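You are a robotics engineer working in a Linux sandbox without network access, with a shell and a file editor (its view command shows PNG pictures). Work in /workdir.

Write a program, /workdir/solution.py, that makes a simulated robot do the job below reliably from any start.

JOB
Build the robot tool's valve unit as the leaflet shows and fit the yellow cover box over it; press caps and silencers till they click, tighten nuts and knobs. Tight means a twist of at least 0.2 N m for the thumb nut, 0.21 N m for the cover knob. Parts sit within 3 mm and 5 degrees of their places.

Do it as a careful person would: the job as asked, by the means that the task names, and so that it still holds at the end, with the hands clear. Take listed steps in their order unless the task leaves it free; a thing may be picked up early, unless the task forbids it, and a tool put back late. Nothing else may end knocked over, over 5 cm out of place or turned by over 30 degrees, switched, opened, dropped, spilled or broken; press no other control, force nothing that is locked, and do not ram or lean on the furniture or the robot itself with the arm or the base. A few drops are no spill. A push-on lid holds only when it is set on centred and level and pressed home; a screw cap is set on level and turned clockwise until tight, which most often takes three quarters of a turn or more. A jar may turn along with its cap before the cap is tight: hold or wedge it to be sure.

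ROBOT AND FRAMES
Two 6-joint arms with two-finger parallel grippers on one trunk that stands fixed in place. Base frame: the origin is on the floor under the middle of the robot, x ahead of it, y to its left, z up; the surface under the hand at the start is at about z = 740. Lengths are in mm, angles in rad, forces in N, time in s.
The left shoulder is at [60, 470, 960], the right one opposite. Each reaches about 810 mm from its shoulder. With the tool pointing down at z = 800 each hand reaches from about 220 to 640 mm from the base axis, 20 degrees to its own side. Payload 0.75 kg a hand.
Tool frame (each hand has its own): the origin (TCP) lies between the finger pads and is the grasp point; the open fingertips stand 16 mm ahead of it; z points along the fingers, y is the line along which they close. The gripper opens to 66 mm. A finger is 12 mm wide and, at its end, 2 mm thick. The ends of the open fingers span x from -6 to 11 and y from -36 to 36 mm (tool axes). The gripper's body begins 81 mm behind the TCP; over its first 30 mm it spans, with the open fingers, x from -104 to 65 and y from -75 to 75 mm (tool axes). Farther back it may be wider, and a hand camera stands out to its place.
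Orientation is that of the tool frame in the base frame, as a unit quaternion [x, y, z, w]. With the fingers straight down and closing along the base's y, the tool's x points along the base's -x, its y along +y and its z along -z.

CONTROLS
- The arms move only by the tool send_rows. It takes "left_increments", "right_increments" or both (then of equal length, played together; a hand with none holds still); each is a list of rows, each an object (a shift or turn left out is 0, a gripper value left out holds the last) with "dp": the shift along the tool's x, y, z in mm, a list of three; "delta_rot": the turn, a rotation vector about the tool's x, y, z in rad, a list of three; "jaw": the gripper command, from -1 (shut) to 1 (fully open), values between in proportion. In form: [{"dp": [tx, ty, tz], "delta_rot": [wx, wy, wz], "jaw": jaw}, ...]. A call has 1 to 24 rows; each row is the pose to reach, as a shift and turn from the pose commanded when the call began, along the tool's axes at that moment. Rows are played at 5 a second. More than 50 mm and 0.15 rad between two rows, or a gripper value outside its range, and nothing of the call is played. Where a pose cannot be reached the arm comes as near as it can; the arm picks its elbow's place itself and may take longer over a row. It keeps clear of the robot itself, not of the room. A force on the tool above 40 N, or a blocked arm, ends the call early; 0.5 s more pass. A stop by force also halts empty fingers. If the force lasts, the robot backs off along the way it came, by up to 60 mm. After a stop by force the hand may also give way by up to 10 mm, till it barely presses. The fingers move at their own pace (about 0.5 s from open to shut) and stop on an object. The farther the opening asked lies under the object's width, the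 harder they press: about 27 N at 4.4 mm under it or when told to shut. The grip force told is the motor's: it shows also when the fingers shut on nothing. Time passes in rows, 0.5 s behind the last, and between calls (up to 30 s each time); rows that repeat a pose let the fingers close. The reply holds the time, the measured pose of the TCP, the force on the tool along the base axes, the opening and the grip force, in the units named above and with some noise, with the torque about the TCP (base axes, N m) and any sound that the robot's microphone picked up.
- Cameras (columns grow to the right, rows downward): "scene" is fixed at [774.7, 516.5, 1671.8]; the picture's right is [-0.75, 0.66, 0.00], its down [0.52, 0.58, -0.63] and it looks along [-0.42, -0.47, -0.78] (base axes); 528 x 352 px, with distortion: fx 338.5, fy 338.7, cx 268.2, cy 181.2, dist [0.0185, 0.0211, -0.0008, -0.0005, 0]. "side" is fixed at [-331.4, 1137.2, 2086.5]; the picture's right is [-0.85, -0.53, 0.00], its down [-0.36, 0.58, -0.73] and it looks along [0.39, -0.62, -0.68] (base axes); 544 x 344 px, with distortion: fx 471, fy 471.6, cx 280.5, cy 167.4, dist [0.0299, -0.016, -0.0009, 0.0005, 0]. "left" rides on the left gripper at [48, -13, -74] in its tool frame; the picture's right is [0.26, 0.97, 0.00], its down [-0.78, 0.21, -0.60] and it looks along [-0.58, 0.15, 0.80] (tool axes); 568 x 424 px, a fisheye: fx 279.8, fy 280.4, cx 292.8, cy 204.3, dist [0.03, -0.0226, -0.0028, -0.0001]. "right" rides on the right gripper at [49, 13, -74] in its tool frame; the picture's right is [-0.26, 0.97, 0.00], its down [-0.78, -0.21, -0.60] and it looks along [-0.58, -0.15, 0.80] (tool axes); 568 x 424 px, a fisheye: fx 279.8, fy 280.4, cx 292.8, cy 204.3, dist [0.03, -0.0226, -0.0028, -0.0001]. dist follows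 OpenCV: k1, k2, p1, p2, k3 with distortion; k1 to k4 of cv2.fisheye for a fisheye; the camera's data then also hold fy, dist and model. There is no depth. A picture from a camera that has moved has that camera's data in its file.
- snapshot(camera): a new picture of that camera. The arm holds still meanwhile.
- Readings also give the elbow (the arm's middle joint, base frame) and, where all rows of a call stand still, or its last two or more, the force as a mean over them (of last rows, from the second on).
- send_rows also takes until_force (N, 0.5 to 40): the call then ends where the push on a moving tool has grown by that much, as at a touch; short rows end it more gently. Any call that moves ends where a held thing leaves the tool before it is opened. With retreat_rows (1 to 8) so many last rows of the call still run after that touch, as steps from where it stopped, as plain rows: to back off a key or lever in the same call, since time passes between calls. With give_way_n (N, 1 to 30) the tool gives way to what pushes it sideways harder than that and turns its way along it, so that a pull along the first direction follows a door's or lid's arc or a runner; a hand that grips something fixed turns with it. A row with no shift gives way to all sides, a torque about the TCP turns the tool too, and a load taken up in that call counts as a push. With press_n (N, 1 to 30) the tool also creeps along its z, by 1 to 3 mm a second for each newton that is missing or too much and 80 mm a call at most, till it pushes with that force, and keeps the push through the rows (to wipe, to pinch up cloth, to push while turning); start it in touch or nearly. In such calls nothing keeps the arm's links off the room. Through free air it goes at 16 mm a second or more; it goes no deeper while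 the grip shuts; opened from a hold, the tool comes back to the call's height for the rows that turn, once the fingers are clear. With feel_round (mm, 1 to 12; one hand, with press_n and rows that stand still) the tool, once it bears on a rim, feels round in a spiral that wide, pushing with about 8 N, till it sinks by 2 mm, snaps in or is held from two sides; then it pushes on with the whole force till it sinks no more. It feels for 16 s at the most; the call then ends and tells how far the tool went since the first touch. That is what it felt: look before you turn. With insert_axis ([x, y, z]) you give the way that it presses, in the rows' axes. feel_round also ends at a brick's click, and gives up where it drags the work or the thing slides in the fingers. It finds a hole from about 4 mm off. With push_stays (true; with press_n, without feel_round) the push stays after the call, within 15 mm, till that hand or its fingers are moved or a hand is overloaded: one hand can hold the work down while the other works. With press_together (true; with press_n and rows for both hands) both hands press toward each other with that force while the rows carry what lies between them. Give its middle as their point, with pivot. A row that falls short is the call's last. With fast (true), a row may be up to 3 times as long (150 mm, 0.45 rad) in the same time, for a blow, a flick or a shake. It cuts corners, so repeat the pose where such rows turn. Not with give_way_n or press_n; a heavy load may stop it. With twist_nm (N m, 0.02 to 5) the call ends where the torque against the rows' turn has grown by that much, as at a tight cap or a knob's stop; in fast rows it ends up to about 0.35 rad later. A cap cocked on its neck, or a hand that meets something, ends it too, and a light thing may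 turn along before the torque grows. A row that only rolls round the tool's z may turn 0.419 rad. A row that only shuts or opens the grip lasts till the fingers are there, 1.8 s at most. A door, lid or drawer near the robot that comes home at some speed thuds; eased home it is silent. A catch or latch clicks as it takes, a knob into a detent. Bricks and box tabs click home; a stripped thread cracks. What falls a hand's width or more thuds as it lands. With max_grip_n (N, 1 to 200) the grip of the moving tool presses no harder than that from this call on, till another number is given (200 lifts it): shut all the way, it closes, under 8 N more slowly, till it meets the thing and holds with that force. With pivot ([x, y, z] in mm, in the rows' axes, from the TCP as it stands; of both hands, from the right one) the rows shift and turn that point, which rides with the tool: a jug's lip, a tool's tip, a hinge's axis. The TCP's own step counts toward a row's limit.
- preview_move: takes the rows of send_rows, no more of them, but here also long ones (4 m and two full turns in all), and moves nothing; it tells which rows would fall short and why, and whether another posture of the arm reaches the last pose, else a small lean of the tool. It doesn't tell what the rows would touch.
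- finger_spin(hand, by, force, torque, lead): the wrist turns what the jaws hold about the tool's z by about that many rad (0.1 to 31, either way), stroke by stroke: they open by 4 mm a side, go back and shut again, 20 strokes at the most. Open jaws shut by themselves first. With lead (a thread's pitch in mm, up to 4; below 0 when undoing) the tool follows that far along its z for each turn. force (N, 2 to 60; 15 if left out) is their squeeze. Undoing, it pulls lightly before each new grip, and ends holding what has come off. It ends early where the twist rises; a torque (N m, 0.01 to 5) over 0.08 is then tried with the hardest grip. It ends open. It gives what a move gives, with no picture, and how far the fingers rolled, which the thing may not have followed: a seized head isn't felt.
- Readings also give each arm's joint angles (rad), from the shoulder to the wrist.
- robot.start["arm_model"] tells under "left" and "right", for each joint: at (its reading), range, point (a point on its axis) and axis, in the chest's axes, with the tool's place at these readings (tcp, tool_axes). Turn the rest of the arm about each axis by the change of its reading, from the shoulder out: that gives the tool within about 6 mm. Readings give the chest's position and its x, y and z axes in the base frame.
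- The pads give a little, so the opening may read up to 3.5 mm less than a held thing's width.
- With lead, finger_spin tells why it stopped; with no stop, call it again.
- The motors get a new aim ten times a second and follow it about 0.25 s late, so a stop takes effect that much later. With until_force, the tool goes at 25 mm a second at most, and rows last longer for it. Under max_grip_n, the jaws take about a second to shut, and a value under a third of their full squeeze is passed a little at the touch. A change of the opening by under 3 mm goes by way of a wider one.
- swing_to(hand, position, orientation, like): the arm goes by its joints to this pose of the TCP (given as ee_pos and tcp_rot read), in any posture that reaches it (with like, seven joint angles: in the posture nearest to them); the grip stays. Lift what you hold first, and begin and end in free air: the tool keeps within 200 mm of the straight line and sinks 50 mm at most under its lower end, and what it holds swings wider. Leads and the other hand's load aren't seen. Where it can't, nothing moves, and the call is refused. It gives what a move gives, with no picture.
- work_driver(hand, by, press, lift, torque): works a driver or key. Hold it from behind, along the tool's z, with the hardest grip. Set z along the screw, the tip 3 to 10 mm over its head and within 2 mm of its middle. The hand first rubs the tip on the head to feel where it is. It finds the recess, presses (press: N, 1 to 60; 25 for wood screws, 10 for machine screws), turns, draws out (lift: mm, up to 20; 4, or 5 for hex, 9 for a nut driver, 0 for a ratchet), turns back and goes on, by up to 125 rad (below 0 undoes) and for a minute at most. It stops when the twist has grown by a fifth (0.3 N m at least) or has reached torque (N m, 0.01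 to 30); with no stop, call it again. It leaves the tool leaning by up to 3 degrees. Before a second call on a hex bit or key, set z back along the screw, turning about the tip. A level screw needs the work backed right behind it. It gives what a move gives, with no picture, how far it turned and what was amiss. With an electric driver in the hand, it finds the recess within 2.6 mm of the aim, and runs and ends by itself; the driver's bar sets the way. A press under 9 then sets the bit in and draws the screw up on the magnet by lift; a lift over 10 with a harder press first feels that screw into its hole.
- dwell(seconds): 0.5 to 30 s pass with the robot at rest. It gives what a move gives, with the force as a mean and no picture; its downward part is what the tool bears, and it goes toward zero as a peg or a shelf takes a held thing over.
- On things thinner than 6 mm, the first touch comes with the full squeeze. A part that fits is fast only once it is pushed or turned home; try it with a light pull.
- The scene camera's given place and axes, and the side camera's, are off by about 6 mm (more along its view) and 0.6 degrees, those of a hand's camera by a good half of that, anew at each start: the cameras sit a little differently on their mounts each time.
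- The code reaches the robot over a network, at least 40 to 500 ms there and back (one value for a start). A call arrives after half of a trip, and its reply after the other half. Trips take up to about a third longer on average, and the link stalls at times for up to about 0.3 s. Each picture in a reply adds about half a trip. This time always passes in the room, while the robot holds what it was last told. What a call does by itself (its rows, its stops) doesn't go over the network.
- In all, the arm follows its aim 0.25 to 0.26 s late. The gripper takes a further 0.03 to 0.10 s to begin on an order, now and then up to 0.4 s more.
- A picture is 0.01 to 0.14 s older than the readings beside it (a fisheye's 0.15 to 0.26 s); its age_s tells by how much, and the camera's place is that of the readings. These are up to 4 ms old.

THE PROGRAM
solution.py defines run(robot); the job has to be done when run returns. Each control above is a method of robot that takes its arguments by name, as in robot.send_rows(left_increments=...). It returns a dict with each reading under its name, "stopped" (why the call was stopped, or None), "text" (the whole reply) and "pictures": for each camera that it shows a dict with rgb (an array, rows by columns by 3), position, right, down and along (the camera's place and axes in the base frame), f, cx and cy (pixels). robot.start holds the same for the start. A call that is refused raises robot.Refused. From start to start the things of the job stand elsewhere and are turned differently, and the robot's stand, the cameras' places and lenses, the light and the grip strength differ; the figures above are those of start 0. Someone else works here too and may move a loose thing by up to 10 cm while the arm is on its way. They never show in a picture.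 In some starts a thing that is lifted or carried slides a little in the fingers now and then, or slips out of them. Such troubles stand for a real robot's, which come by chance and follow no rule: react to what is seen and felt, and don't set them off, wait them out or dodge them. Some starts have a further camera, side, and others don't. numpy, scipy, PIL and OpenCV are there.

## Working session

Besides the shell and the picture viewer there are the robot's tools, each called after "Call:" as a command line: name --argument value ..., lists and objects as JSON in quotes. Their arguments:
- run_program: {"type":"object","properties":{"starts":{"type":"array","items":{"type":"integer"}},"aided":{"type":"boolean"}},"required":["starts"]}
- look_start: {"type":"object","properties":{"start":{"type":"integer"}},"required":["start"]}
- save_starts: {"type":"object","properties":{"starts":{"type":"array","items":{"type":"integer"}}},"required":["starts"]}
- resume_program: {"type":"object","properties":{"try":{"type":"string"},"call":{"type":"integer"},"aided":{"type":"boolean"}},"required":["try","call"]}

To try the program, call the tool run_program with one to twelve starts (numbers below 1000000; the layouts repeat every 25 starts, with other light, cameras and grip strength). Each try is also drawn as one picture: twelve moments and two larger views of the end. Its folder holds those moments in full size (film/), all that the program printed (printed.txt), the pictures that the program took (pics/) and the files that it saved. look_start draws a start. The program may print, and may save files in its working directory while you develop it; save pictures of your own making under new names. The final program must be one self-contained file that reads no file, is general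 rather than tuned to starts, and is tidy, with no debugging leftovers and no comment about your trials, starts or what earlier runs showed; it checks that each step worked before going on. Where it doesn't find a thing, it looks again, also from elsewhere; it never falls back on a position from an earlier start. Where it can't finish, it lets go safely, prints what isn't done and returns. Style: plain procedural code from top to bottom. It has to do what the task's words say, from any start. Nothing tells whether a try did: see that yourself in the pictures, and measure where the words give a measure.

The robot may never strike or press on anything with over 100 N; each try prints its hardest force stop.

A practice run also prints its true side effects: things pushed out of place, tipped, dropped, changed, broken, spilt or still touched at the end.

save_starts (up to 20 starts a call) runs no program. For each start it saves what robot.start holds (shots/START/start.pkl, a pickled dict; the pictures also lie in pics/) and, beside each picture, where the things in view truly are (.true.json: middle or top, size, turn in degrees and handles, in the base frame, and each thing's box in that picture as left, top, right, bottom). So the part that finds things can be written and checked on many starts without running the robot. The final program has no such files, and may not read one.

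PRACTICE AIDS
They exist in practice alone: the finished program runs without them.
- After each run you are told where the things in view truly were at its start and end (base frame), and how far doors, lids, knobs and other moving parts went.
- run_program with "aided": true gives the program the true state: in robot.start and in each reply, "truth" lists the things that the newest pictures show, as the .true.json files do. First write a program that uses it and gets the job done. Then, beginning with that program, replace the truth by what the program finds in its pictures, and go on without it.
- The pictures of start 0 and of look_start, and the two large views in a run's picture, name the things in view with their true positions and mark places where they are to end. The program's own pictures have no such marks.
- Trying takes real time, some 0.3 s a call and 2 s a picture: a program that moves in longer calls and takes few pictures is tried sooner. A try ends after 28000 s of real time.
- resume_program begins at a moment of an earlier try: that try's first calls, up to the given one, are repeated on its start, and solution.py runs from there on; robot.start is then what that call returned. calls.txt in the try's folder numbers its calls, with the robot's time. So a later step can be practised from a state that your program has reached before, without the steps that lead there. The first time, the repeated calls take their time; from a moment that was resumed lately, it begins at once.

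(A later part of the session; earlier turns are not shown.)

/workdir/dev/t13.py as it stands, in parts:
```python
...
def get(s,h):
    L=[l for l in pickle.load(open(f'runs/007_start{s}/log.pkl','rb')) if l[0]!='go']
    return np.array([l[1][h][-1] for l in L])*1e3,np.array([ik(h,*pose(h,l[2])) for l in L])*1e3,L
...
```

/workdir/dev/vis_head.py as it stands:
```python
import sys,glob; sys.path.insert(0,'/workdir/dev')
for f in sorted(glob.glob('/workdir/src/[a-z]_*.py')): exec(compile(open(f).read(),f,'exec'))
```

```bash
cd /workdir && cat > dev/t31.py <<'E'
exec(open('dev/t13.py').read().split("if __name__")[0])
np.set_printoptions(precision=1,suppress=True,linewidth=220)
for h in('left','right'):
    c,r,L=get(6,h); J=np.array([l[2][h+'_joint angles'] for l in L])[:,[0,1,3,4,5,6]]*1e3*([-1,1,1,-1,1,-1] if h=='left' else 1)
    e=c-J
    print(h,'reading noise J-ik',(J-r).std(0))
    for a,b in((12,30),(45,60),(68,90),(100,120)):
        x=e[a:b]-e[a:b].mean(0); print(a,'sd',x.std(0),'ac1',((x[1:]*x[:-1]).mean(0)/x.var(0)).round(1))
    print(np.diff(J[66:90],axis=0).T)
    X=np.vstack([e[a:b]-e[a:b].mean(0) for a,b in((12,30),(45,60),(68,90),(100,120))]); print(np.corrcoef(X.T))
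E
python dev/t31.py
```

```text
No module named 'matplotlib'
left reading noise J-ik [0.7 0.8 1.  0.9 1.1 1.1]
12 sd [1.5 1.2 1.7 2.2 2.2 2.6] ac1 [ 0.4  0.3  0.2 -0.2 -0.2 -0.1]
45 sd [1.4 2.1 1.6 1.8 2.6 2.7] ac1 [ 0.4  0.2  0.4 -0.2  0.3  0.1]
68 sd [1.7 1.7 2.6 3.  2.7 2.9] ac1 [-0.2  0.2  0.2 -0.4 -0.2 -0.2]
100 sd [1.5 2.  3.  2.2 2.9 2.8] ac1 [-0.3  0.3  0.6 -0.   0.  -0.5]
[[  2.   2.   5.   2.   7.   7.   0.   5.   7.   0.   5.   6.   0.  10.   0.   5.   2.   7.   2.   3.   4.   5.   5.]
 [  4.   5.   2.   5.   4.   1.   7.   0.   4.   3.   9.   4.   3.   5.   4.   2.   3.   3.   7.   4.   2.   8.   2.]
 [ -3.  -9.  -2.  -3.  -4.  -3.  -7.   0.  -2.  -2. -14.  -1.  -2.  -7.  -2.  -2.   0.  -8.  -6.  -5.  -2.  -8.  -2.]
 [  7.  12.   2.  14.   3.   7.   9.  10.   2.  16.   5.   3.  14.   2.  14.   2.  14.   1.  13.   8.   9.   4.   8.]
 [  7.  14.   3.  11.   5.   7.  14.   2.   7.   7.  17.   4.   7.  10.   5.   9.   5.   7.  12.  11.   2.  14.   3.]
 [  9.   4.   5.  12.   7.  16.   0.  10.   7.   7.   7.  16.   0.  12.   7.   7.  11.   8.   4.  16.   3.  10.   6.]]
[[ 1.  -0.1  0.1 -0.7 -0.1  0.4]
 [-0.1  1.  -0.8  0.1  0.7 -0.1]
 [ 0.1 -0.8  1.  -0.  -0.8  0.1]
 [-0.7  0.1 -0.   1.   0.2 -0.3]
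 [-0.1  0.7 -0.8  0.2  1.  -0. ]
 [ 0.4 -0.1  0.1 -0.3 -0.   1. ]]
right reading noise J-ik [0.7 0.9 0.9 0.9 1.1 1.2]
12 sd [1.1 1.5 2.2 1.8 2.7 3. ] ac1 [ 0.1 -0.   0.4 -0.   0.1  0.3]
45 sd [1.4 1.9 2.3 2.4 2.6 3.2] ac1 [ 0.4  0.7  0.5 -0.4 -0.5  0.2]
68 sd [1.3 2.1 3.4 2.5 3.3 2.3] ac1 [ 0.2 -0.   0.4  0.4 -0.1  0.1]
100 sd [2.  2.1 2.7 2.8 2.8 2.9] ac1 [ 0.2  0.4  0.5 -0.1  0.3 -0. ]
[[  2.   5.   4.   3.   4.   5.   5.   2.   7.   3.   4.   2.   5.   3.   6.   5.   0.   7.   5.   4.   5.   2.   5.]
 [  4.   5.   5.   0.   6.   5.   3.   9.   2.   5.   0.   9.   0.   3.   2.   7.   2.   8.   2.   4.   8.   0.   7.]
 [ -7.  -2.  -5.  -4.  -3.  -6.  -1. -14.   0.  -4.  -3.  -4.  -1.  -2.  -4.  -7.  -3.  -9.  -3.  -4.  -9.   0.  -8.]
 [  7.   9.  10.   6.   8.   7.   7.  11.   5.   7.  12.   7.   4.  15.   4.   8.   7.   7.   7.   7.   9.   5.   9.]
 [  9.   5.   9.   7.   7.  11.   1.  20.   1.  11.   5.  12.   7.   4.   5.  14.   5.  12.   7.   9.  12.   4.  14.]
 [ 10.   5.  11.   3.  13.   5.  14.   3.   7.  14.   5.   6.   7.   7.   7.   8.  13.   8.   9.   7.   9.   5.   9.]]
[[ 1.   0.3 -0.4 -0.6  0.2  0.4]
 [ 0.3  1.  -0.7 -0.2  0.5  0.3]
 [-0.4 -0.7  1.   0.4 -0.8 -0.3]
 [-0.6 -0.2  0.4  1.  -0.3 -0.2]
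 [ 0.2  0.5 -0.8 -0.3  1.   0.1]
 [ 0.4  0.3 -0.3 -0.2  0.1  1. ]]
```

```bash
cd /workdir && ls -la . src dev && wc -l src/*.py && cat solution.py
```

```text
.:
total 40
drwxr-xr-x  9 agent agent 4096 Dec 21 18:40 .
drwxr-xr-x 22 root  root  4096 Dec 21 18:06 ..
drwxr-xr-x  3 agent agent 4096 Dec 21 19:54 dev
drwxr-xr-x  2 agent agent 4096 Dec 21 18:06 pics
drwxr-xr-x 28 agent agent 4096 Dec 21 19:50 runs
drwxr-xr-x 27 agent agent 4096 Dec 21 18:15 shots
-rw-r--r--  1 agent agent 1004 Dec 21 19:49 solution.py
drwxr-xr-x  2 agent agent 4096 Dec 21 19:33 src
drwxr-xr-x  3 agent agent 4096 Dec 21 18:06 start0
drwxr-xr-x  2 agent agent 4096 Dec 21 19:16 tmp

dev:
total 168
drwxr-xr-x 3 agent agent 4096 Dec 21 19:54 .
drwxr-xr-x 9 agent agent 4096 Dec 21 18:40 ..
drwxr-xr-x 2 agent agent 4096 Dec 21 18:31 __pycache__
-rw-r--r-- 1 agent agent 2713 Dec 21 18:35 cam.py
-rw-r--r-- 1 agent agent 2658 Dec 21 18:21 lib.py
-rw-r--r-- 1 agent agent  871 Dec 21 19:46 sheet.py
-rw-r--r-- 1 agent agent 1144 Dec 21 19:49 sol_exp1.py
-rw-r--r-- 1 agent agent  593 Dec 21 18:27 t1.py
-rw-r--r-- 1 agent agent 1949 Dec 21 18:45 t10.py
-rw-r--r-- 1 agent agent 2109 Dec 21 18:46 t11.py
-rw-r--r-- 1 agent agent  732 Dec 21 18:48 t12.py
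-rw-r--r-- 1 agent agent 1232 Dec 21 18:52 t13.py
-rw-r--r-- 1 agent agent  812 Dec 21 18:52 t14.py
-rw-r--r-- 1 agent agent 1177 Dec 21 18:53 t15.py
-rw-r--r-- 1 agent agent  690 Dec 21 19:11 t16.py
-rw-r--r-- 1 agent agent  461 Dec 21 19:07 t17.py
-rw-r--r-- 1 agent agent 1012 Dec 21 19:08 t18.py
-rw-r--r-- 1 agent agent 1597 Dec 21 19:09 t19.py
-rw-r--r-- 1 agent agent 4516 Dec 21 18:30 t2.py
-rw-r--r-- 1 agent agent 4853 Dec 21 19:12 t20.py
-rw-r--r-- 1 agent agent  962 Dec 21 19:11 t21.py
-rw-r--r-- 1 agent agent 1038 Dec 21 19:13 t22.py
-rw-r--r-- 1 agent agent  853 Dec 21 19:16 t23.py
-rw-r--r-- 1 agent agent 2338 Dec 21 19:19 t24.py
-rw-r--r-- 1 agent agent 1071 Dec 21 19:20 t25.py
-rw-r--r-- 1 agent agent 2055 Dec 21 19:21 t26.py
-rw-r--r-- 1 agent agent  851 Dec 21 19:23 t27.py
-rw-r--r-- 1 agent agent 1419 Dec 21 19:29 t28.py
-rw-r--r-- 1 agent agent  798 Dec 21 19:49 t29.py
-rw-r--r-- 1 agent agent  810 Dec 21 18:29 t3.py
-rw-r--r-- 1 agent agent  442 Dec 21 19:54 t30.py
-rw-r--r-- 1 agent agent  635 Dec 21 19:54 t31.py
-rw-r--r-- 1 agent agent  478 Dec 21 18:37 t4.py
-rw-r--r-- 1 agent agent  738 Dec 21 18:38 t5.py
-rw-r--r-- 1 agent agent 1479 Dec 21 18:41 t6.py
-rw-r--r-- 1 agent agent 1974 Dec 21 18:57 t7.py
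-rw-r--r-- 1 agent agent  576 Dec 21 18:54 t8.py
-rw-r--r-- 1 agent agent 2686 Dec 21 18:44 t9.py
-rw-r--r-- 1 agent agent 3727 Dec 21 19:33 vis.py
-rw-r--r-- 1 agent agent  145 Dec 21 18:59 vis_head.py

src:
total 88
drwxr-xr-x 2 agent agent  4096 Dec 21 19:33 .
drwxr-xr-x 9 agent agent  4096 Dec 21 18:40 ..
-rw-r--r-- 1 agent agent  2438 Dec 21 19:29 a_head.py
-rw-r--r-- 1 agent agent  3572 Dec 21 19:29 b_solids.py
-rw-r--r-- 1 agent agent  7264 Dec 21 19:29 b_things.py
-rw-r--r-- 1 agent agent  1022 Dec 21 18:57 c_colours.py
-rw-r--r-- 1 agent agent 12716 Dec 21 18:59 d_vision.py
-rw-r--r-- 1 agent agent 10792 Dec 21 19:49 e_arm.py
-rw-r--r-- 1 agent agent 11285 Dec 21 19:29 f_plan.py
-rw-r--r-- 1 agent agent  4129 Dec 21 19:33 g_survey.py
-rw-r--r-- 1 agent agent  6271 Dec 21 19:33 h_handle.py
-rw-r--r-- 1 agent agent  2346 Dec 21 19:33 z_dev.py
   88 src/a_head.py
   69 src/b_solids.py
  127 src/b_things.py
   22 src/c_colours.py
  232 src/d_vision.py
  215 src/e_arm.py
  195 src/f_plan.py
   80 src/g_survey.py
  120 src/h_handle.py
   35 src/z_dev.py
 1183 total
exec(open('/workdir/dev/vis_head.py').read())
def run(robot):
    s=int(os.getcwd().split('start')[-1]); rng=np.random.default_rng(s)
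    job=dict(robot=robot,**{h:new_arm(robot.start,h) for h in HANDS})
    for h in HANDS: play(job,job[h],between(job[h],tool_of(job[h]),PARKED[h]))
    arm=job[HANDS[s%2]]; sg=1-2*(s%2)
    for n in range(16):
        while True:
            p=np.array([rng.uniform(300,520),sg*rng.uniform(-100,150),905]); G=tool_pose(p,bearing(arm,p)+rng.uniform(-1.7,1.7),rng.choice([0,0,8,16,30])*DEG)
            if slack(arm,G)>.05 and slack(arm,shifted(G,Z*70))>.03: break
        top=shifted(G,Z*70); play(job,arm,between(arm,tool_of(arm),top)+[top]+straight(top,shifted(G,Z*30),25)); LOG[-1]['stage']=0
        for k,z in enumerate((20,12,4,-4)):
            if k in(1,): time.sleep(2); G=shifted(G,np.r_[rng.normal(0,1,2),0])
            goal=shifted(G,Z*z); play(job,arm,straight(tool_of(arm),goal,(5,3)[n%2])); LOG[-1]['stage']=k+1
    pickle.dump(LOG,open('log.pkl','wb'))
```

```bash
cd /workdir && cat src/a_head.py src/b_solids.py src/b_things.py
```

```text
"""Builds the valve unit as the leaflet shows it and fits the cover over it.

Every part is modelled as a few convex solids. The hand cameras find parts, the
fixture and the part in the hand by fitting these models to the pictures, so each
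move is made relative to what is seen. Lengths are in mm, angles in rad.
"""
import functools
import itertools

import cv2
import numpy as np
from scipy.spatial import ConvexHull
from scipy.spatial.transform import Rotation

cv2.setNumThreads(1)

TABLE_Z = 740.0
DEG = np.pi / 180
X, Y, Z = np.eye(3)


# ------------------------------------------------------------------ poses (4 x 4 matrices)

def pose(place=(0, 0, 0), turn=(0, 0, 0)):
    """A pose from a position and a rotation vector or matrix."""
    turn = np.asarray(turn, float)
    frame = np.eye(4)
    frame[:3, :3] = turn if turn.ndim == 2 else cv2.Rodrigues(turn)[0]
    frame[:3, 3] = place
    return frame


def spin(axis, angle):
    return pose(turn=axis * angle)


def inverse(frame):
    return pose(-frame[:3, 3] @ frame[:3, :3], frame[:3, :3].T)


def carry(frame, points):
    return np.asarray(points, float) @ frame[:3, :3].T + frame[:3, 3]


def turn_of(frame):
    return Rotation.from_matrix(frame[:3, :3]).as_rotvec()


def shifted(frame, shift):
    return pose(frame[:3, 3] + shift, frame[:3, :3])


def turned(frame, turn, pivot):
    """The pose after a turn (rotation vector) about a point."""
    return pose(pivot, turn) @ pose(-np.asarray(pivot, float)) @ frame


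def length(vector):
    return float(np.linalg.norm(vector))


def unit(vectors):
    return vectors / (np.linalg.norm(vectors, axis=-1, keepdims=True) + 1e-12)


def wrap(angle):
    return (angle + np.pi) % (2 * np.pi) - np.pi


def angle_between(one, other):
    return float(np.arccos(np.clip(unit(one) @ unit(other), -1, 1)))


def about(axis, angles):
    """Rotation matrices about the x (0), y (1) or z (2) axis."""
    one, two = (axis + 1) % 3, (axis + 2) % 3
    turns = np.zeros(np.shape(angles) + (3, 3))
    turns[..., axis, axis] = 1
    turns[..., one, one] = turns[..., two, two] = np.cos(angles)
    turns[..., two, one] = np.sin(angles)
    turns[..., one, two] = -turns[..., two, one]
    return turns


def tool_pose(place, yaw=0.0, tilt=0.0):
    """Fingers down, turned about the vertical, then tilted towards the way the camera faces."""
    return pose(place, about(2, yaw) @ about(1, -tilt) @ np.diag([-1.0, 1, -1]))


# ------------------------------------------------------------------ models of the things

TABLE, BLACK, METAL, MIRROR, WHITE, RED, ORANGE, BRASS, GREEN, YELLOW, NAVY, BLUE, HOLE, OTHER = range(14)


def solid(corners, paint, edged=True, creased=True, mark=False):
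    """A convex solid with points along its edges. A mark is only painted on, as a hole is."""
    corners = np.asarray(corners, float)
    hull = ConvexHull(corners)
    _, first, face = np.unique(np.round(hull.equations, 3) + 0.0, axis=0, return_index=True, return_inverse=True)
    planes, face = hull.equations[first], face.ravel()
    samples = []
    for one, others in enumerate(hull.neighbors):
        for opposite, other in enumerate(others):
            if face[one] < face[other]:
                a, b = np.delete(hull.simplices[one], opposite)
                count = max(1, round(length(corners[a] - corners[b]) / 2.5))
                samples += [(a, b, face[one], face[other], (k + 0.5) / count) for k in range(count)]
    samples = np.array(samples)
    ends, faces, share = samples[:, :2].astype(int), samples[:, 2:4].astype(int), samples[:, 4:]
    way = corners[ends[:, 1]] - corners[ends[:, 0]]
    middle = (corners.min(0) + corners.max(0)) / 2
    return dict(corners=corners, planes=planes, paint=paint, edged=edged, mark=mark, middle=middle,
                radius=np.linalg.norm(corners - middle, axis=1).max(), faces=faces,
                ends=ends, share=share,  # DEV
                points=corners[ends[:, 0]] + share * way, ways=unit(way),
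                sharp=creased & ((planes[faces[:, 0], :3] * planes[faces[:, 1], :3]).sum(1) < 0.55))


def box(xs, ys, zs, paint, **more):
    return solid(list(itertools.product(xs, ys, zs)), paint, **more)


def lathe(profile, paint, at=(0, 0, 0), turn=(0, 0, 0), sides=20, **more):
    """A round solid from (radius, height) pairs."""
    angles = np.arange(sides) * 2 * np.pi / sides
    grow = 2 / (1 + np.cos(np.pi / sides))
    rings = [(grow * r * np.cos(a), grow * r * np.sin(a), z) for r, z in profile for a in angles]
    return solid(carry(pose(at, turn), rings), paint, **more)


def hole(radius, at, paint=HOLE, turn=(0, 0, 0)):
    return lathe([(radius, -0.02), (radius, 0.02)], paint, at, turn, sides=12, mark=True)



def skin(model, spacing):
    """Points spread over the faces of a model, with their normals, paints and areas."""
    rows = []
    for piece in model:
        hull = ConvexHull(piece["corners"])
        a, b, c = np.moveaxis(piece["corners"][hull.simplices], 1, 0)
        areas = np.cumsum(np.linalg.norm(np.cross(b - a, c - a), axis=1) / 2)
        count = max(6, int(areas[-1] / spacing ** 2))
        steps = (np.arange(count) + 0.5) / count * areas[-1]
        face = np.searchsorted(areas, steps)
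        out = np.sqrt((areas[face] - steps) / np.diff(areas, prepend=0)[face])[:, None]
        across = (np.arange(count) * 0.618034 % 1)[:, None]
        points = a[face] + out * ((1 - across) * b[face] + across * c[face] - a[face])
        normals = hull.equations[face, :3]
        probes = points + 0.3 * normals
        bare = np.ones(count, bool)
        for other in model:
            slack = 0.5 * other["mark"] * (other is not piece)
            bare &= (probes @ other["planes"][:, :3].T + other["planes"][:, 3]).max(1) > slack * 0.8
        rows.append(np.c_[points, normals, np.full((count, 2), (piece["paint"], areas[-1] / count))][bare])
    rows = np.concatenate(rows)
    return dict(points=rows[:, :3], normals=rows[:, 3:6], paints=rows[:, 6].astype(int), areas=rows[:, 7])

def fingers(width):
    """The two fingers in the tool frame, at an opening."""
    model = []
    for side in (1, -1):
        corners = [(-1.8, 0.3, 16), (8.2, 0.3, 16), (-1.8, 2.1, 16), (8.2, 2.1, 16),
                   (19.9, 4.4, -42), (19.9, 27, -42), (-27.4, 7.3, -57), (-27.4, 24, -57)]
        near, far = side * (width / 2 + 4), side * (width / 2 + 26)
        model += [solid([(x, side * (y + width / 2), z) for x, y, z in corners], BLACK, creased=False),
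                  lathe([(12, near), (12, far)], BLACK, (20, 0, -53), -X * np.pi / 2, sides=10, edged=False),
                  box((-29, 26), (near, far), (-85, -55), BLACK, edged=False)]
    return model


def fixture_model():
    """The base with the manifold, from the middle of its foot; the hoses are on the -x side."""
    model = [box((-102, 101.6), (-134.2, 134.2), (0, 9.4), NAVY),
             box((-54, 83.6), (-108.9, 108.9), (9.4, 26.1), METAL),
             box((-35.3, 65.9), (-86.6, 86.6), (26.1, DECK), BLUE)]
    for side in (1, -1):
        model += [hole(3.35, (x, side * y, DECK)) for x in (-16.6, 15.4) for y in (16, 48)]
        model += [hole(3.95, (50.1, side * 32, DECK)),
                  lathe([(2.8, DECK), (2.8, 89.8)], METAL, (-16.5, side * 75.8, 0), sides=10),
                  lathe([(3.8, 26.1), (3.8, 125.2)], METAL, (42.3, side * 94.8, 0), sides=10)]
        model += [lathe([(5.1, 9.4), (5.1, 11.4)], WHITE, (x, side * 126, 0), sides=10) for x in (-92, 92.3)]
    for y in (-24, 0, 24):
        model += [lathe([(3.7, -89), (3.7, -50)], RED, (0, y, 36.7), Y * np.pi / 2, sides=8),
                  lathe([(5, -50), (5, -35.3)], BRASS, (0, y, 36.7), Y * np.pi / 2, sides=6, edged=False)]
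    return model


def valve_model(paint):
    body = [box((-27, 27), (-11, 11), (8.3, 35.7), paint)]
    return body + [lathe([(2, 0), (3, 1.5), (3, 8.3)], BRASS, (x, 0, 0), sides=10) for x in (-16, 16)]


def knob_model():
    flanks = ((-17, 14), (-6, 15.2), (6, 15.2), (17, 14))
    rim = [(r * np.cos((lobe + a) * DEG), r * np.sin((lobe + a) * DEG), z)
           for lobe in range(0, 360, 72) for a, r in flanks for z in (5, 18)]
    return [solid(rim, BLACK), lathe([(7, 0), (7, 5)], BLACK, edged=False), hole(3.6, (0, 0, 18))]


def cover_model():
    model = [box((-74, 74), (-114.3, 114.3), (0, 109.6), YELLOW),
             box((-74.05, -73.95), (-40, 40), (0, 40), OTHER, mark=True),
             box((-60.6, -43), (-41, 41), (109.58, 109.62), BLACK, mark=True),
             lathe([(5.3, -42), (5.3, 42)], BLACK, (0, 0, 144), X * np.pi / 2, sides=10)]
    for side in (1, -1):
        model += [hole(4.9, (28, side * 95, 109.6)), lathe([(5.3, 109.6), (5.3, 136)], BLACK, (0, side * 50, 0), sides=10)]
    return model


DECK = 45.6
FIXTURE = fixture_model()
RACK = ([box((-40.4, 40.4), (-131, 131), (0, 11.8), WHITE)] + [hole(4, (0, y, 11.8)) for y in (-70, -110)]
        + [hole(3.4, (x, y, 11.8)) for x in (-16, 16) for y in (-29.8, 14.3, 58.4, 102.5)])
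BAR_REST = [box((-19, 19), (y - 6, y + 6), (-12, 0.5), METAL) for y in (-51, 51)] + [box((-9, 9), (-45, 45), (-12, -9), WHITE)]
LEAFLET = [solid([(x, y, z) for y in (-210, 210) for x, z in ((0, 0), (138, 283), (240, 0))], WHITE)]
ROBOT_BASE = ([box((-200, 180), (-690, 690), (770, 830), BLACK)]
              + [lathe([(95, 830), (60, 1000)], BLACK, (60, y, 0), sides=8) for y in (-470, 470)])

PAD = np.array([3.0, 0, 11])
TILTS = (0, 8, 16, 24, 30, 35, 40, 45, 50, 55, 60, 65)


def grips(points, width, yaws=(0,), cost=0.0, most=65):
    """Ways to hold a part: the pads' middle on one of the points, the best first, at all tilts about the closing line."""
    tilts = sorted({sign * tilt for tilt in TILTS for sign in (1, -1) if tilt <= most})
    return [dict(tool=tool_pose(point, yaw * DEG, tilt * DEG) @ pose(-PAD), width=width, tilt=abs(tilt),
                 cost=cost + 0.5 * rank + (tilt / 30) ** 2)
            for rank, point in enumerate(points) for yaw in yaws for tilt in tilts]


def kind(name, model, alike, holds, seats, entry, fixing="set", rests=(np.eye(4),)):
    """A kind of part: alike is how often it looks the same in a full turn, entry how far above its seat it first touches."""
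    corners = np.concatenate([piece["corners"] for piece in model])
    return dict(name=name, model=model, turns=np.array([spin(Z, k * 2 * np.pi / alike) for k in range(alike)]),
                round=alike > 2, grips=holds, seats=[pose(seat) for seat in seats], entry=entry, fixing=fixing,
                rests=rests, corners=corners, middle=(corners.min(0) + corners.max(0)) / 2,
                skin=skin(model, np.ptp(corners, axis=0).max() ** 0.7 / 3.6))


VALVE_TOP = DECK + 28
STEMS = [(13.6, y) for y in (48, 16, -48)]
SILENCER = kind(
    "silencer",
    [lathe([(2.3, 0), (3.6, 2), (3.6, 10.3)], BRASS, sides=12), lathe([(9, 10.3), (9, 14.6)], BRASS),
     lathe([(7.6, 14.6), (6.9, 36), (5.9, 37)], ORANGE)],
    24, grips([(0, 0, 24), (0, 0, 29)], 15), [(50.1, y, DECK - 10.3) for y in (32, -32)], 10.3, "click",
    (np.eye(4), pose((-18, 0, 10.3), Y * 95 * DEG)))
VALVE = kind(
    "valve",
    valve_model(METAL) + [box((-27.1, -21.3), (-11.1, 11.1), (12.6, 32), BLACK), hole(3.9, (-27.3, 0, 22), BLUE, Y * np.pi / 2),
                          lathe([(4.2, 35.7), (4.2, 66), (3, 68)], METAL, (14.2, 0, 0), sides=12)],
    1, grips([(0, 0, 30), (-12, 0, 30), (12, 0, 30)], 22, (0, 180)) + grips([(0, 0, 27), (0, 0, 31)], 54, (90, 270), 0.2),
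    [(-0.6, y, DECK - 8) for y in (48, 16, -48)], 8,
    rests=(np.eye(4), pose((0, 26, 11), X * np.pi / 2), pose((0, -26, 11), -X * np.pi / 2)))
BLOCK = kind(
    "blanking block", valve_model(GREEN),
    2, grips([(0, 0, 30), (-12, 0, 30), (12, 0, 30)], 22) + grips([(0, 0, 27), (0, 0, 31)], 54, (90,), 0.2),
    [(-0.6, -16, DECK - 8)], 8, rests=(np.eye(4), pose((0, 20, 11), X * np.pi / 2)))
BAR = kind(
    "clamp bar", [box((-8.8, 8.8), (-86, 86), (0, 8), BLACK)] + [hole(3.5, (0, y, 8)) for y in (-76, 76)],
    2, grips([(0, y, 7) for y in (0, -16, 16)], 18, (90,), most=45), [(-16.5, 0, VALVE_TOP)], 89.8 - VALVE_TOP,
    rests=(pose((0, 0, 12)), np.eye(4)))
NUT = kind(
    "thumb nut",
    [lathe([(12.7, 4.5), (12.7, 14.2), (11.9, 15)], BRASS, sides=24), lathe([(6, 0), (6, 4.5)], BRASS, edged=False),
     hole(3, (0, 0, 15))],
    24, grips([(0, 0, 9), (0, 0, 11)], 26), [(-16.5, y, VALVE_TOP + 8) for y in (75.8, -75.8)], 89.8 - VALVE_TOP - 8, "screw")
COIL = kind(
    "coil",
    [lathe([(12.7, 0), (12.7, 24)], BLACK, sides=24), lathe([(12.8, 7.4), (12.8, 16)], MIRROR, sides=24), hole(4.6, (0, 0, 24))],
    24, grips([(0, 0, 15), (0, 0, 19)], 26), [(x, y, VALVE_TOP) for x, y in STEMS], 32,
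    rests=(np.eye(4), pose((-12, 0, 13), Y * np.pi / 2)))
CAP = kind(
    "cap", [lathe([(8.7, 0), (8.7, 10.5), (6.4, 12)], RED)],
    24, grips([(0, 0, 7.5), (0, 0, 9.5)], 18), [(x, y, VALVE_TOP + 24) for x, y in STEMS], 8, "click")
COVER = kind(
    "cover", cover_model(),
    1, grips([(0, y, 140) for y in (0, -12, 12)], 11, (90, 270), most=40), [(14.5, 0, 9.4)], 116)
KNOB = kind(
    "knob", knob_model(),
    20, grips([(0, 0, 10.5), (0, 0, 13)], 30), [(42.3, y, 119.4) for y in (94.8, -94.8)], 5.8, "screw")
STEPS = (SILENCER, VALVE, BLOCK, BAR, NUT, COIL, CAP, COVER, KNOB)
```

```bash
cd /workdir && cat src/c_colours.py src/d_vision.py
```

```text
# Colours relative to the table's: paint, weight, middle and spread of (brightness, redness, blueness).
COLOURS = [
    (TABLE, 0.8, (0.0, 0.0, 0.0), (0.2, 0.015, 0.015)),
    (TABLE, 0.2, (-0.4, 0.0, 0.0), (0.2, 0.02, 0.02)),
    (BLACK, 1.0, (-1.1, 0.05, 0.05), (0.35, 0.04, 0.04)),
    (METAL, 1.0, (0.1, 0.06, 0.05), (0.35, 0.035, 0.035)),
    (MIRROR, 1.0, (-0.3, 0.02, 0.02), (0.35, 0.035, 0.035)),
    (WHITE, 1.0, (0.5, 0.08, 0.03), (0.15, 0.035, 0.035)),
    (RED, 1.0, (-0.2, 1.0, 0.05), (0.25, 0.25, 0.06)),
    (ORANGE, 1.0, (-0.1, 0.5, -0.25), (0.3, 0.1, 0.07)),
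    (BRASS, 1.0, (-0.2, 0.3, -0.45), (0.4, 0.1, 0.12)),
    (GREEN, 1.0, (-0.4, -0.4, -0.3), (0.3, 0.12, 0.1)),
    (YELLOW, 1.0, (0.1, 0.2, -0.75), (0.3, 0.08, 0.15)),
    (NAVY, 1.0, (-0.4, -0.05, 0.8), (0.3, 0.08, 0.25)),
    (BLUE, 1.0, (0.0, -0.35, 0.5), (0.3, 0.1, 0.15)),
    (HOLE, 1.0, (-1.3, -0.1, 0.4), (0.4, 0.1, 0.2)),
]
COLOUR_CELLS = 80
COLOUR_LOW = np.float32([-2.6, -0.75, -1.1])
COLOUR_STEP = np.float32([0.047, 0.027, 0.03])


# ------------------------------------------------------------------ pictures

def project(view, points):
    """Pixels of points in the base frame."""
    local = (points - view["pose"][:3, 3]) @ view["pose"][:3, :3]
    k = view["dist"]
    off = np.hypot(local[..., 0], local[..., 1]) + 1e-9
    angle = np.arctan2(off, local[..., 2])
    if view["model"] == "fisheye":
        square = np.minimum(angle, 1.3) ** 2
        bent = angle * (1 + square * (k[0] + square * (k[1] + square * (k[2] + square * k[3]))))
    else:
        flat = np.tan(np.minimum(angle, 1.2))
        bent = flat * (1 + flat ** 2 * (k[0] + flat ** 2 * k[1]))
    return local[..., :2] * (bent / off)[..., None] * view["focal"] + view["centre"]


def rays(view, pixels):
    """Unit directions in the base frame through pixels of a hand camera."""
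    flat = (pixels - view["centre"]) / view["focal"]
    k = view["dist"]
    bent = np.hypot(flat[..., 0], flat[..., 1]) + 1e-9
    angle = bent
    for _ in range(4):
        square = np.minimum(angle, 1.3) ** 2
        angle = bent / (1 + square * (k[0] + square * (k[1] + square * (k[2] + square * k[3]))))
    local = np.concatenate([flat * (np.sin(angle) / bent)[..., None], np.cos(angle)[..., None]], -1)
    return local @ view["pose"][:3, :3].T


def on_level(view, pixels, z):
    """Where the rays through pixels meet a level plane."""
    way, eye = rays(view, pixels), view["pose"][:3, 3]
    return eye + way * ((z - eye[2]) / np.minimum(way[..., 2], -1e-3))[..., None]


def in_picture(view, pixels, margin=3):
    rows, columns = view["rgb"].shape[:2]
    return ((pixels > margin).all(-1) & (pixels < (columns - 1 - margin, rows - 1 - margin)).all(-1)
            & (np.linalg.norm(pixels - view["centre"], axis=-1) < 1.03 * view["focal"][0] - margin))


def colour_table():
    """The chance of each paint in every cell of a grid over brightness, redness and blueness."""
    axes = [low + step * np.arange(COLOUR_CELLS) for low, step in zip(COLOUR_LOW, COLOUR_STEP)]
    grid = np.stack(np.meshgrid(*axes, indexing="ij"), -1).reshape(-1, 3)
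    density = np.full((len(grid), OTHER + 1), 1e-4, np.float32)
    density[:, OTHER] = 0.01
    for paint, weight, middle, spread in COLOURS:
        density[:, paint] += weight / np.prod(spread) * (1 + (((grid - middle) / spread) ** 2).sum(1) / 8) ** -5.5 / 12
    return density / density.sum(1, keepdims=True)


CHANCE = colour_table()
LIKENESS = np.sqrt(CHANCE / CHANCE.max(1, keepdims=True))
LIKENESS[:, OTHER] = 0.7


def colour_features(rgb, table_colour):
    """Brightness, redness and blueness, all relative to the table's colour."""
    red, green, blue = np.moveaxis(rgb / np.float32(table_colour), -1, 0)
    mean = (red + green + blue) / 3
    return np.stack([np.log(mean + 0.05), (red - green) / (mean + 0.3), (blue - green) / (mean + 0.3)], -1)


def make_view(picture, camera_pose, former_table=None):
    """A picture with its lens, its pose, and the colour cell of every pixel."""
    view = dict(rgb=cv2.GaussianBlur(picture["rgb"].astype(np.float32), (0, 0), 0.6), pose=camera_pose,
                model=picture["model"], dist=picture["dist"], focal=np.array([picture["f"], picture["fy"]]),
                centre=np.array([picture["cx"], picture["cy"]]))
    pixels = np.mgrid[0:view["rgb"].shape[1]:5, 0:view["rgb"].shape[0]:5].reshape(2, -1).T
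    colours = view["rgb"][pixels[:, 1], pixels[:, 0]] + 1
    tint = colours[:, [0, 2]] / colours[:, 1:2]
    usable = on_table(on_level(view, pixels, TABLE_Z)) & (colours[:, 1] > 62) & (colours[:, 1] < 245)
    if former_table is None:
        usable &= (abs(tint - (0.95, 0.92)) < 0.25).all(1)
        former_table = np.median(colours[usable], 0)
    usable &= (abs(tint - former_table[[0, 2]] / former_table[1]) < 0.035).all(1)
    view["table"] = np.median(colours[usable], 0) if usable.sum() > 200 else former_table
    cell = np.clip(np.round((colour_features(view["rgb"], view["table"]) - COLOUR_LOW) / COLOUR_STEP),
                   0, COLOUR_CELLS - 1).astype(np.int32)
    view["cell"] = (cell[..., 0] * COLOUR_CELLS + cell[..., 1]) * COLOUR_CELLS + cell[..., 2]
    return view


def on_table(points):
    return (points[..., 0] > 180) & (points[..., 0] < 830) & (abs(points[..., 1]) < 680)


def cells_at(view, pixels):
    rows, columns = view["cell"].shape
    whole = np.round(pixels).astype(int)
    return view["cell"][np.clip(whole[..., 1], 0, rows - 1), np.clip(whole[..., 0], 0, columns - 1)]


def trace(view, scene, pixels):
    """What the pixels show of a scene, a list of (model, pose): depth, paint and index in the scene."""
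    way, eye = rays(view, pixels), view["pose"][:3, 3]
    depth = np.full(len(way), np.inf)
    paint = np.where(on_table(on_level(view, pixels, TABLE_Z)), TABLE, OTHER)
    owner = np.full(len(way), -1)
    for index, (model, frame) in enumerate(scene):
        own_way, own_eye = way @ frame[:3, :3], (eye - frame[:3, 3]) @ frame[:3, :3]
        for piece in model:
            to_middle = piece["middle"] - own_eye
            clear = to_middle @ to_middle - piece["radius"] ** 2
            near = np.nonzero(own_way @ to_middle > (np.sqrt(clear) if clear > 0 else -np.inf))[0]
            if len(near):
                slope = own_way[near] @ piece["planes"][:, :3].T + 1e-12
                reach = -(piece["planes"][:, :3] @ own_eye + piece["planes"][:, 3]) / slope
                entries = np.where(slope < 0, reach, -np.inf)
                enter = entries.max(1)
                hit = (enter < np.where(slope > 0, reach, np.inf).min(1)) & (enter > 0) & (enter < depth[near])
                depth[near[hit]], paint[near[hit]], owner[near[hit]] = enter[hit], piece["paint"], index
                if piece["paint"] == METAL:
                    upright = piece["planes"][entries[hit].argmax(1), :3] @ frame[2, :3] < 0.6
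                    paint[near[hit][upright]] = MIRROR
    return depth, paint, owner


def outline(view, model, frame, around, spacing=3.0):
    """The model's edges that the picture should show, with the paints on their two sides."""
    eye = view["pose"][:3, 3]
    own_eye = (eye - frame[:3, 3]) @ frame[:3, :3]
    points, ways = [np.zeros((0, 3))], [np.zeros((0, 3))]
    tags = [np.zeros((0, 2), int)]  # DEV
    for piece in model:
        if piece["edged"]:
            front = (piece["planes"][:, :3] @ own_eye + piece["planes"][:, 3] > 0)[piece["faces"]]
            shown = (front[:, 0] != front[:, 1]) | (front.all(1) & piece["sharp"])
            points.append(piece["points"][shown])
            ways.append(piece["ways"][shown])
            tags.append(np.c_[np.full(shown.sum(), [id(p) for p in model].index(id(piece))), np.nonzero(shown)[0]])  # DEV
    points, ways = np.concatenate(points), np.concatenate(ways)
    pixels = project(view, carry(frame, points))
    along = project(view, carry(frame, points + 0.2 * ways)) - pixels
    normals = unit(along)[:, ::-1] * (1, -1)
    steep = np.linalg.norm(along, axis=1) * np.linalg.norm(points - own_eye, axis=1) < 0.04 * view["focal"][0]
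    keep = np.nonzero(in_picture(view, pixels) & ~steep)[0]
    keep = keep[np.unique(np.floor(pixels[keep] / spacing) @ (1, 1000), return_index=True)[1]]
    points, pixels, normals = points[keep], pixels[keep], normals[keep]
    sides = np.concatenate([pixels - 1.3 * normals, pixels + 1.3 * normals])
    depth, paint, owner = (each.reshape(2, -1) for each in trace(view, [(model, frame)] + around, sides))
    distance = np.linalg.norm(points - own_eye, axis=1)
    seen = (depth.min(0) > 0.975 * distance - 1) & ((owner == 0) & (depth < 1.025 * distance + 1)).any(0)
    crease = (paint[0] == paint[1]) & (abs(np.minimum(depth[0], 1e4) - np.minimum(depth[1], 1e4)) < 0.05 * distance)
    seen &= ~crease | (paint[0] != BLACK)
    return dict(points=points[seen], normals=normals[seen], paints=paint.T[seen], crease=crease[seen],
                tags=np.concatenate(tags)[keep][seen],  # DEV
                )


def match_edges(view, edges, frame, reach):
    """For each edge point the likeliest step in the picture along its normal, and how clear that is."""
    pixels = project(view, carry(frame, edges["points"]))
    offsets = np.arange(-reach - 2.5, reach + 2.6, 0.5)
    line = pixels[:, None] + offsets[:, None] * edges["normals"][:, None]
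    beside = edges["normals"][:, None, ::-1] * (1, -1)
    profile = sum(cv2.remap(view["rgb"], (line + k * beside).astype(np.float32), None, cv2.INTER_LINEAR)
                  for k in (-1, 0, 1)) / 3
    step = np.linalg.norm(profile[:, 2:] - profile[:, :-2], axis=2)[:, 3:-3]
    cells = cells_at(view, line)
    before = LIKENESS[cells[:, :-8], edges["paints"][:, :1]]
    after = LIKENESS[cells[:, 8:], edges["paints"][:, 1:]]
    contrast = step / (profile[:, 4:-4].mean(2) + 40)
    merit = (contrast / (contrast + 0.08) * (0.15 + before) * (0.15 + after))[:, 1:-1]
    peak = (step[:, 1:-1] >= step[:, :-2]) & (step[:, 1:-1] > step[:, 2:]) & (contrast[:, 1:-1] > 0.02)
    best = np.argmax(merit * peak * np.exp(-0.7 * (offsets[5:-5] / reach) ** 2), 1)
    each = np.arange(len(best))
    low, top, high = (step[each, best + k] for k in range(3))
    offset = offsets[5:-5][best] + 0.25 * np.clip((high - low) / np.maximum(2 * top - low - high, 1e-6), -1, 1)
    return pixels + offset[:, None] * edges["normals"], np.minimum((merit * peak)[each, best] / 0.5, 1)


def leeway(frame, shift, turn):
    """How far a fit may stray: along and about the axes of a frame."""
    return dict(frame=frame, spread=np.concatenate([np.broadcast_to(shift, 3), np.broadcast_to(turn, 3)]))


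def fit(view, model, frame, around, prior, reaches=(7, 3.5, 2), expected=None):
    """Moves a model's pose till its edges lie on those of the picture.

    Returns the pose, the share of the edges that were found, their number, and the pose's uncertainty.
    """
    axes, spread = prior["frame"], prior["spread"]
    base = inverse(axes) @ (frame if expected is None else expected)
    start = inverse(axes) @ frame @ inverse(base)
    state = np.concatenate([start[:3, 3], turn_of(start)])
    nudges = np.diag([0.05] * 3 + [5e-4] * 3)
    result = dict(pose=frame, share=0.0, count=0, doubt=np.diag(spread ** 2))
    for reach in reaches:
        edges = outline(view, model, frame, around)
        if len(edges["points"]) < 6:
            return dict(result, share=0.0, count=0)
        target, clear = match_edges(view, edges, frame, reach)
        trust = clear * np.where(edges["crease"], 0.4, 1.0)
        for scale in np.geomspace(reach / 2, max(reach / 6, 0.5), 4):
            frames = np.array([axes @ pose(s[:3], s[3:]) @ base for s in np.vstack([state, state + nudges])])
            points = edges["points"] @ frames[:, :3, :3].transpose(0, 2, 1) + frames[:, None, :3, 3]
            miss = ((project(view, points) - target) * edges["normals"]).sum(-1)
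            slope = (miss[1:] - miss[0]) / np.diag(nudges)[:, None]
            weight = trust / (1 + (miss[0] / scale) ** 2) ** 2 / (2.5 * scale) ** 2
            normal = (slope * weight) @ slope.T + np.diag(spread ** -2.0)
            state = state - np.linalg.solve(normal, slope @ (weight * miss[0]) + state / spread ** 2)
        frame = axes @ pose(state[:3], state[3:]) @ base
        found = np.minimum(2 * clear, 1) * (abs(miss[0]) < 1.2)
        worth = np.where(edges["crease"], 0.3, 1.0)
        result = dict(pose=frame, share=float(found @ worth / worth.sum()), count=int(found.sum()),
                      doubt=np.linalg.inv(normal), strayed=length(state / spread))
        result.update(edges=edges, target=target, weight=weight, miss=miss[0], clear=clear)  # DEV
    return result


def best_shift(view, model, frame, around, reach):
    """The shift in the picture, up to reach pixels, at which the model's edges meet the right paints."""
    edges = outline(view, model, frame, around, spacing=4.0)
    use = np.nonzero(edges["paints"][:, 0] != edges["paints"][:, 1])[0]
    use = use[::1 + len(use) // 300]
    if len(use) < 6:
        return np.zeros(2), 0.0
    pixels, normals = project(view, carry(frame, edges["points"][use])), edges["normals"][use]
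    best, score = np.zeros(2), 0.0
    for step, span in ((3, reach), (1, 3)):
        shifts = best + np.mgrid[-span:span + 1:step, -span:span + 1:step].reshape(2, -1).T
        gap = normals * (1 + 0.6 * step)
        scores = (LIKENESS[cells_at(view, pixels - gap + shifts[:, None]), edges["paints"][use, 0]]
                  * LIKENESS[cells_at(view, pixels + gap + shifts[:, None]), edges["paints"][use, 1]]).mean(1)
        scores *= 1 - 0.1 * (shifts ** 2).sum(1) / reach ** 2
        best, score = shifts[np.argmax(scores)], float(scores.max())
    return best, score
```

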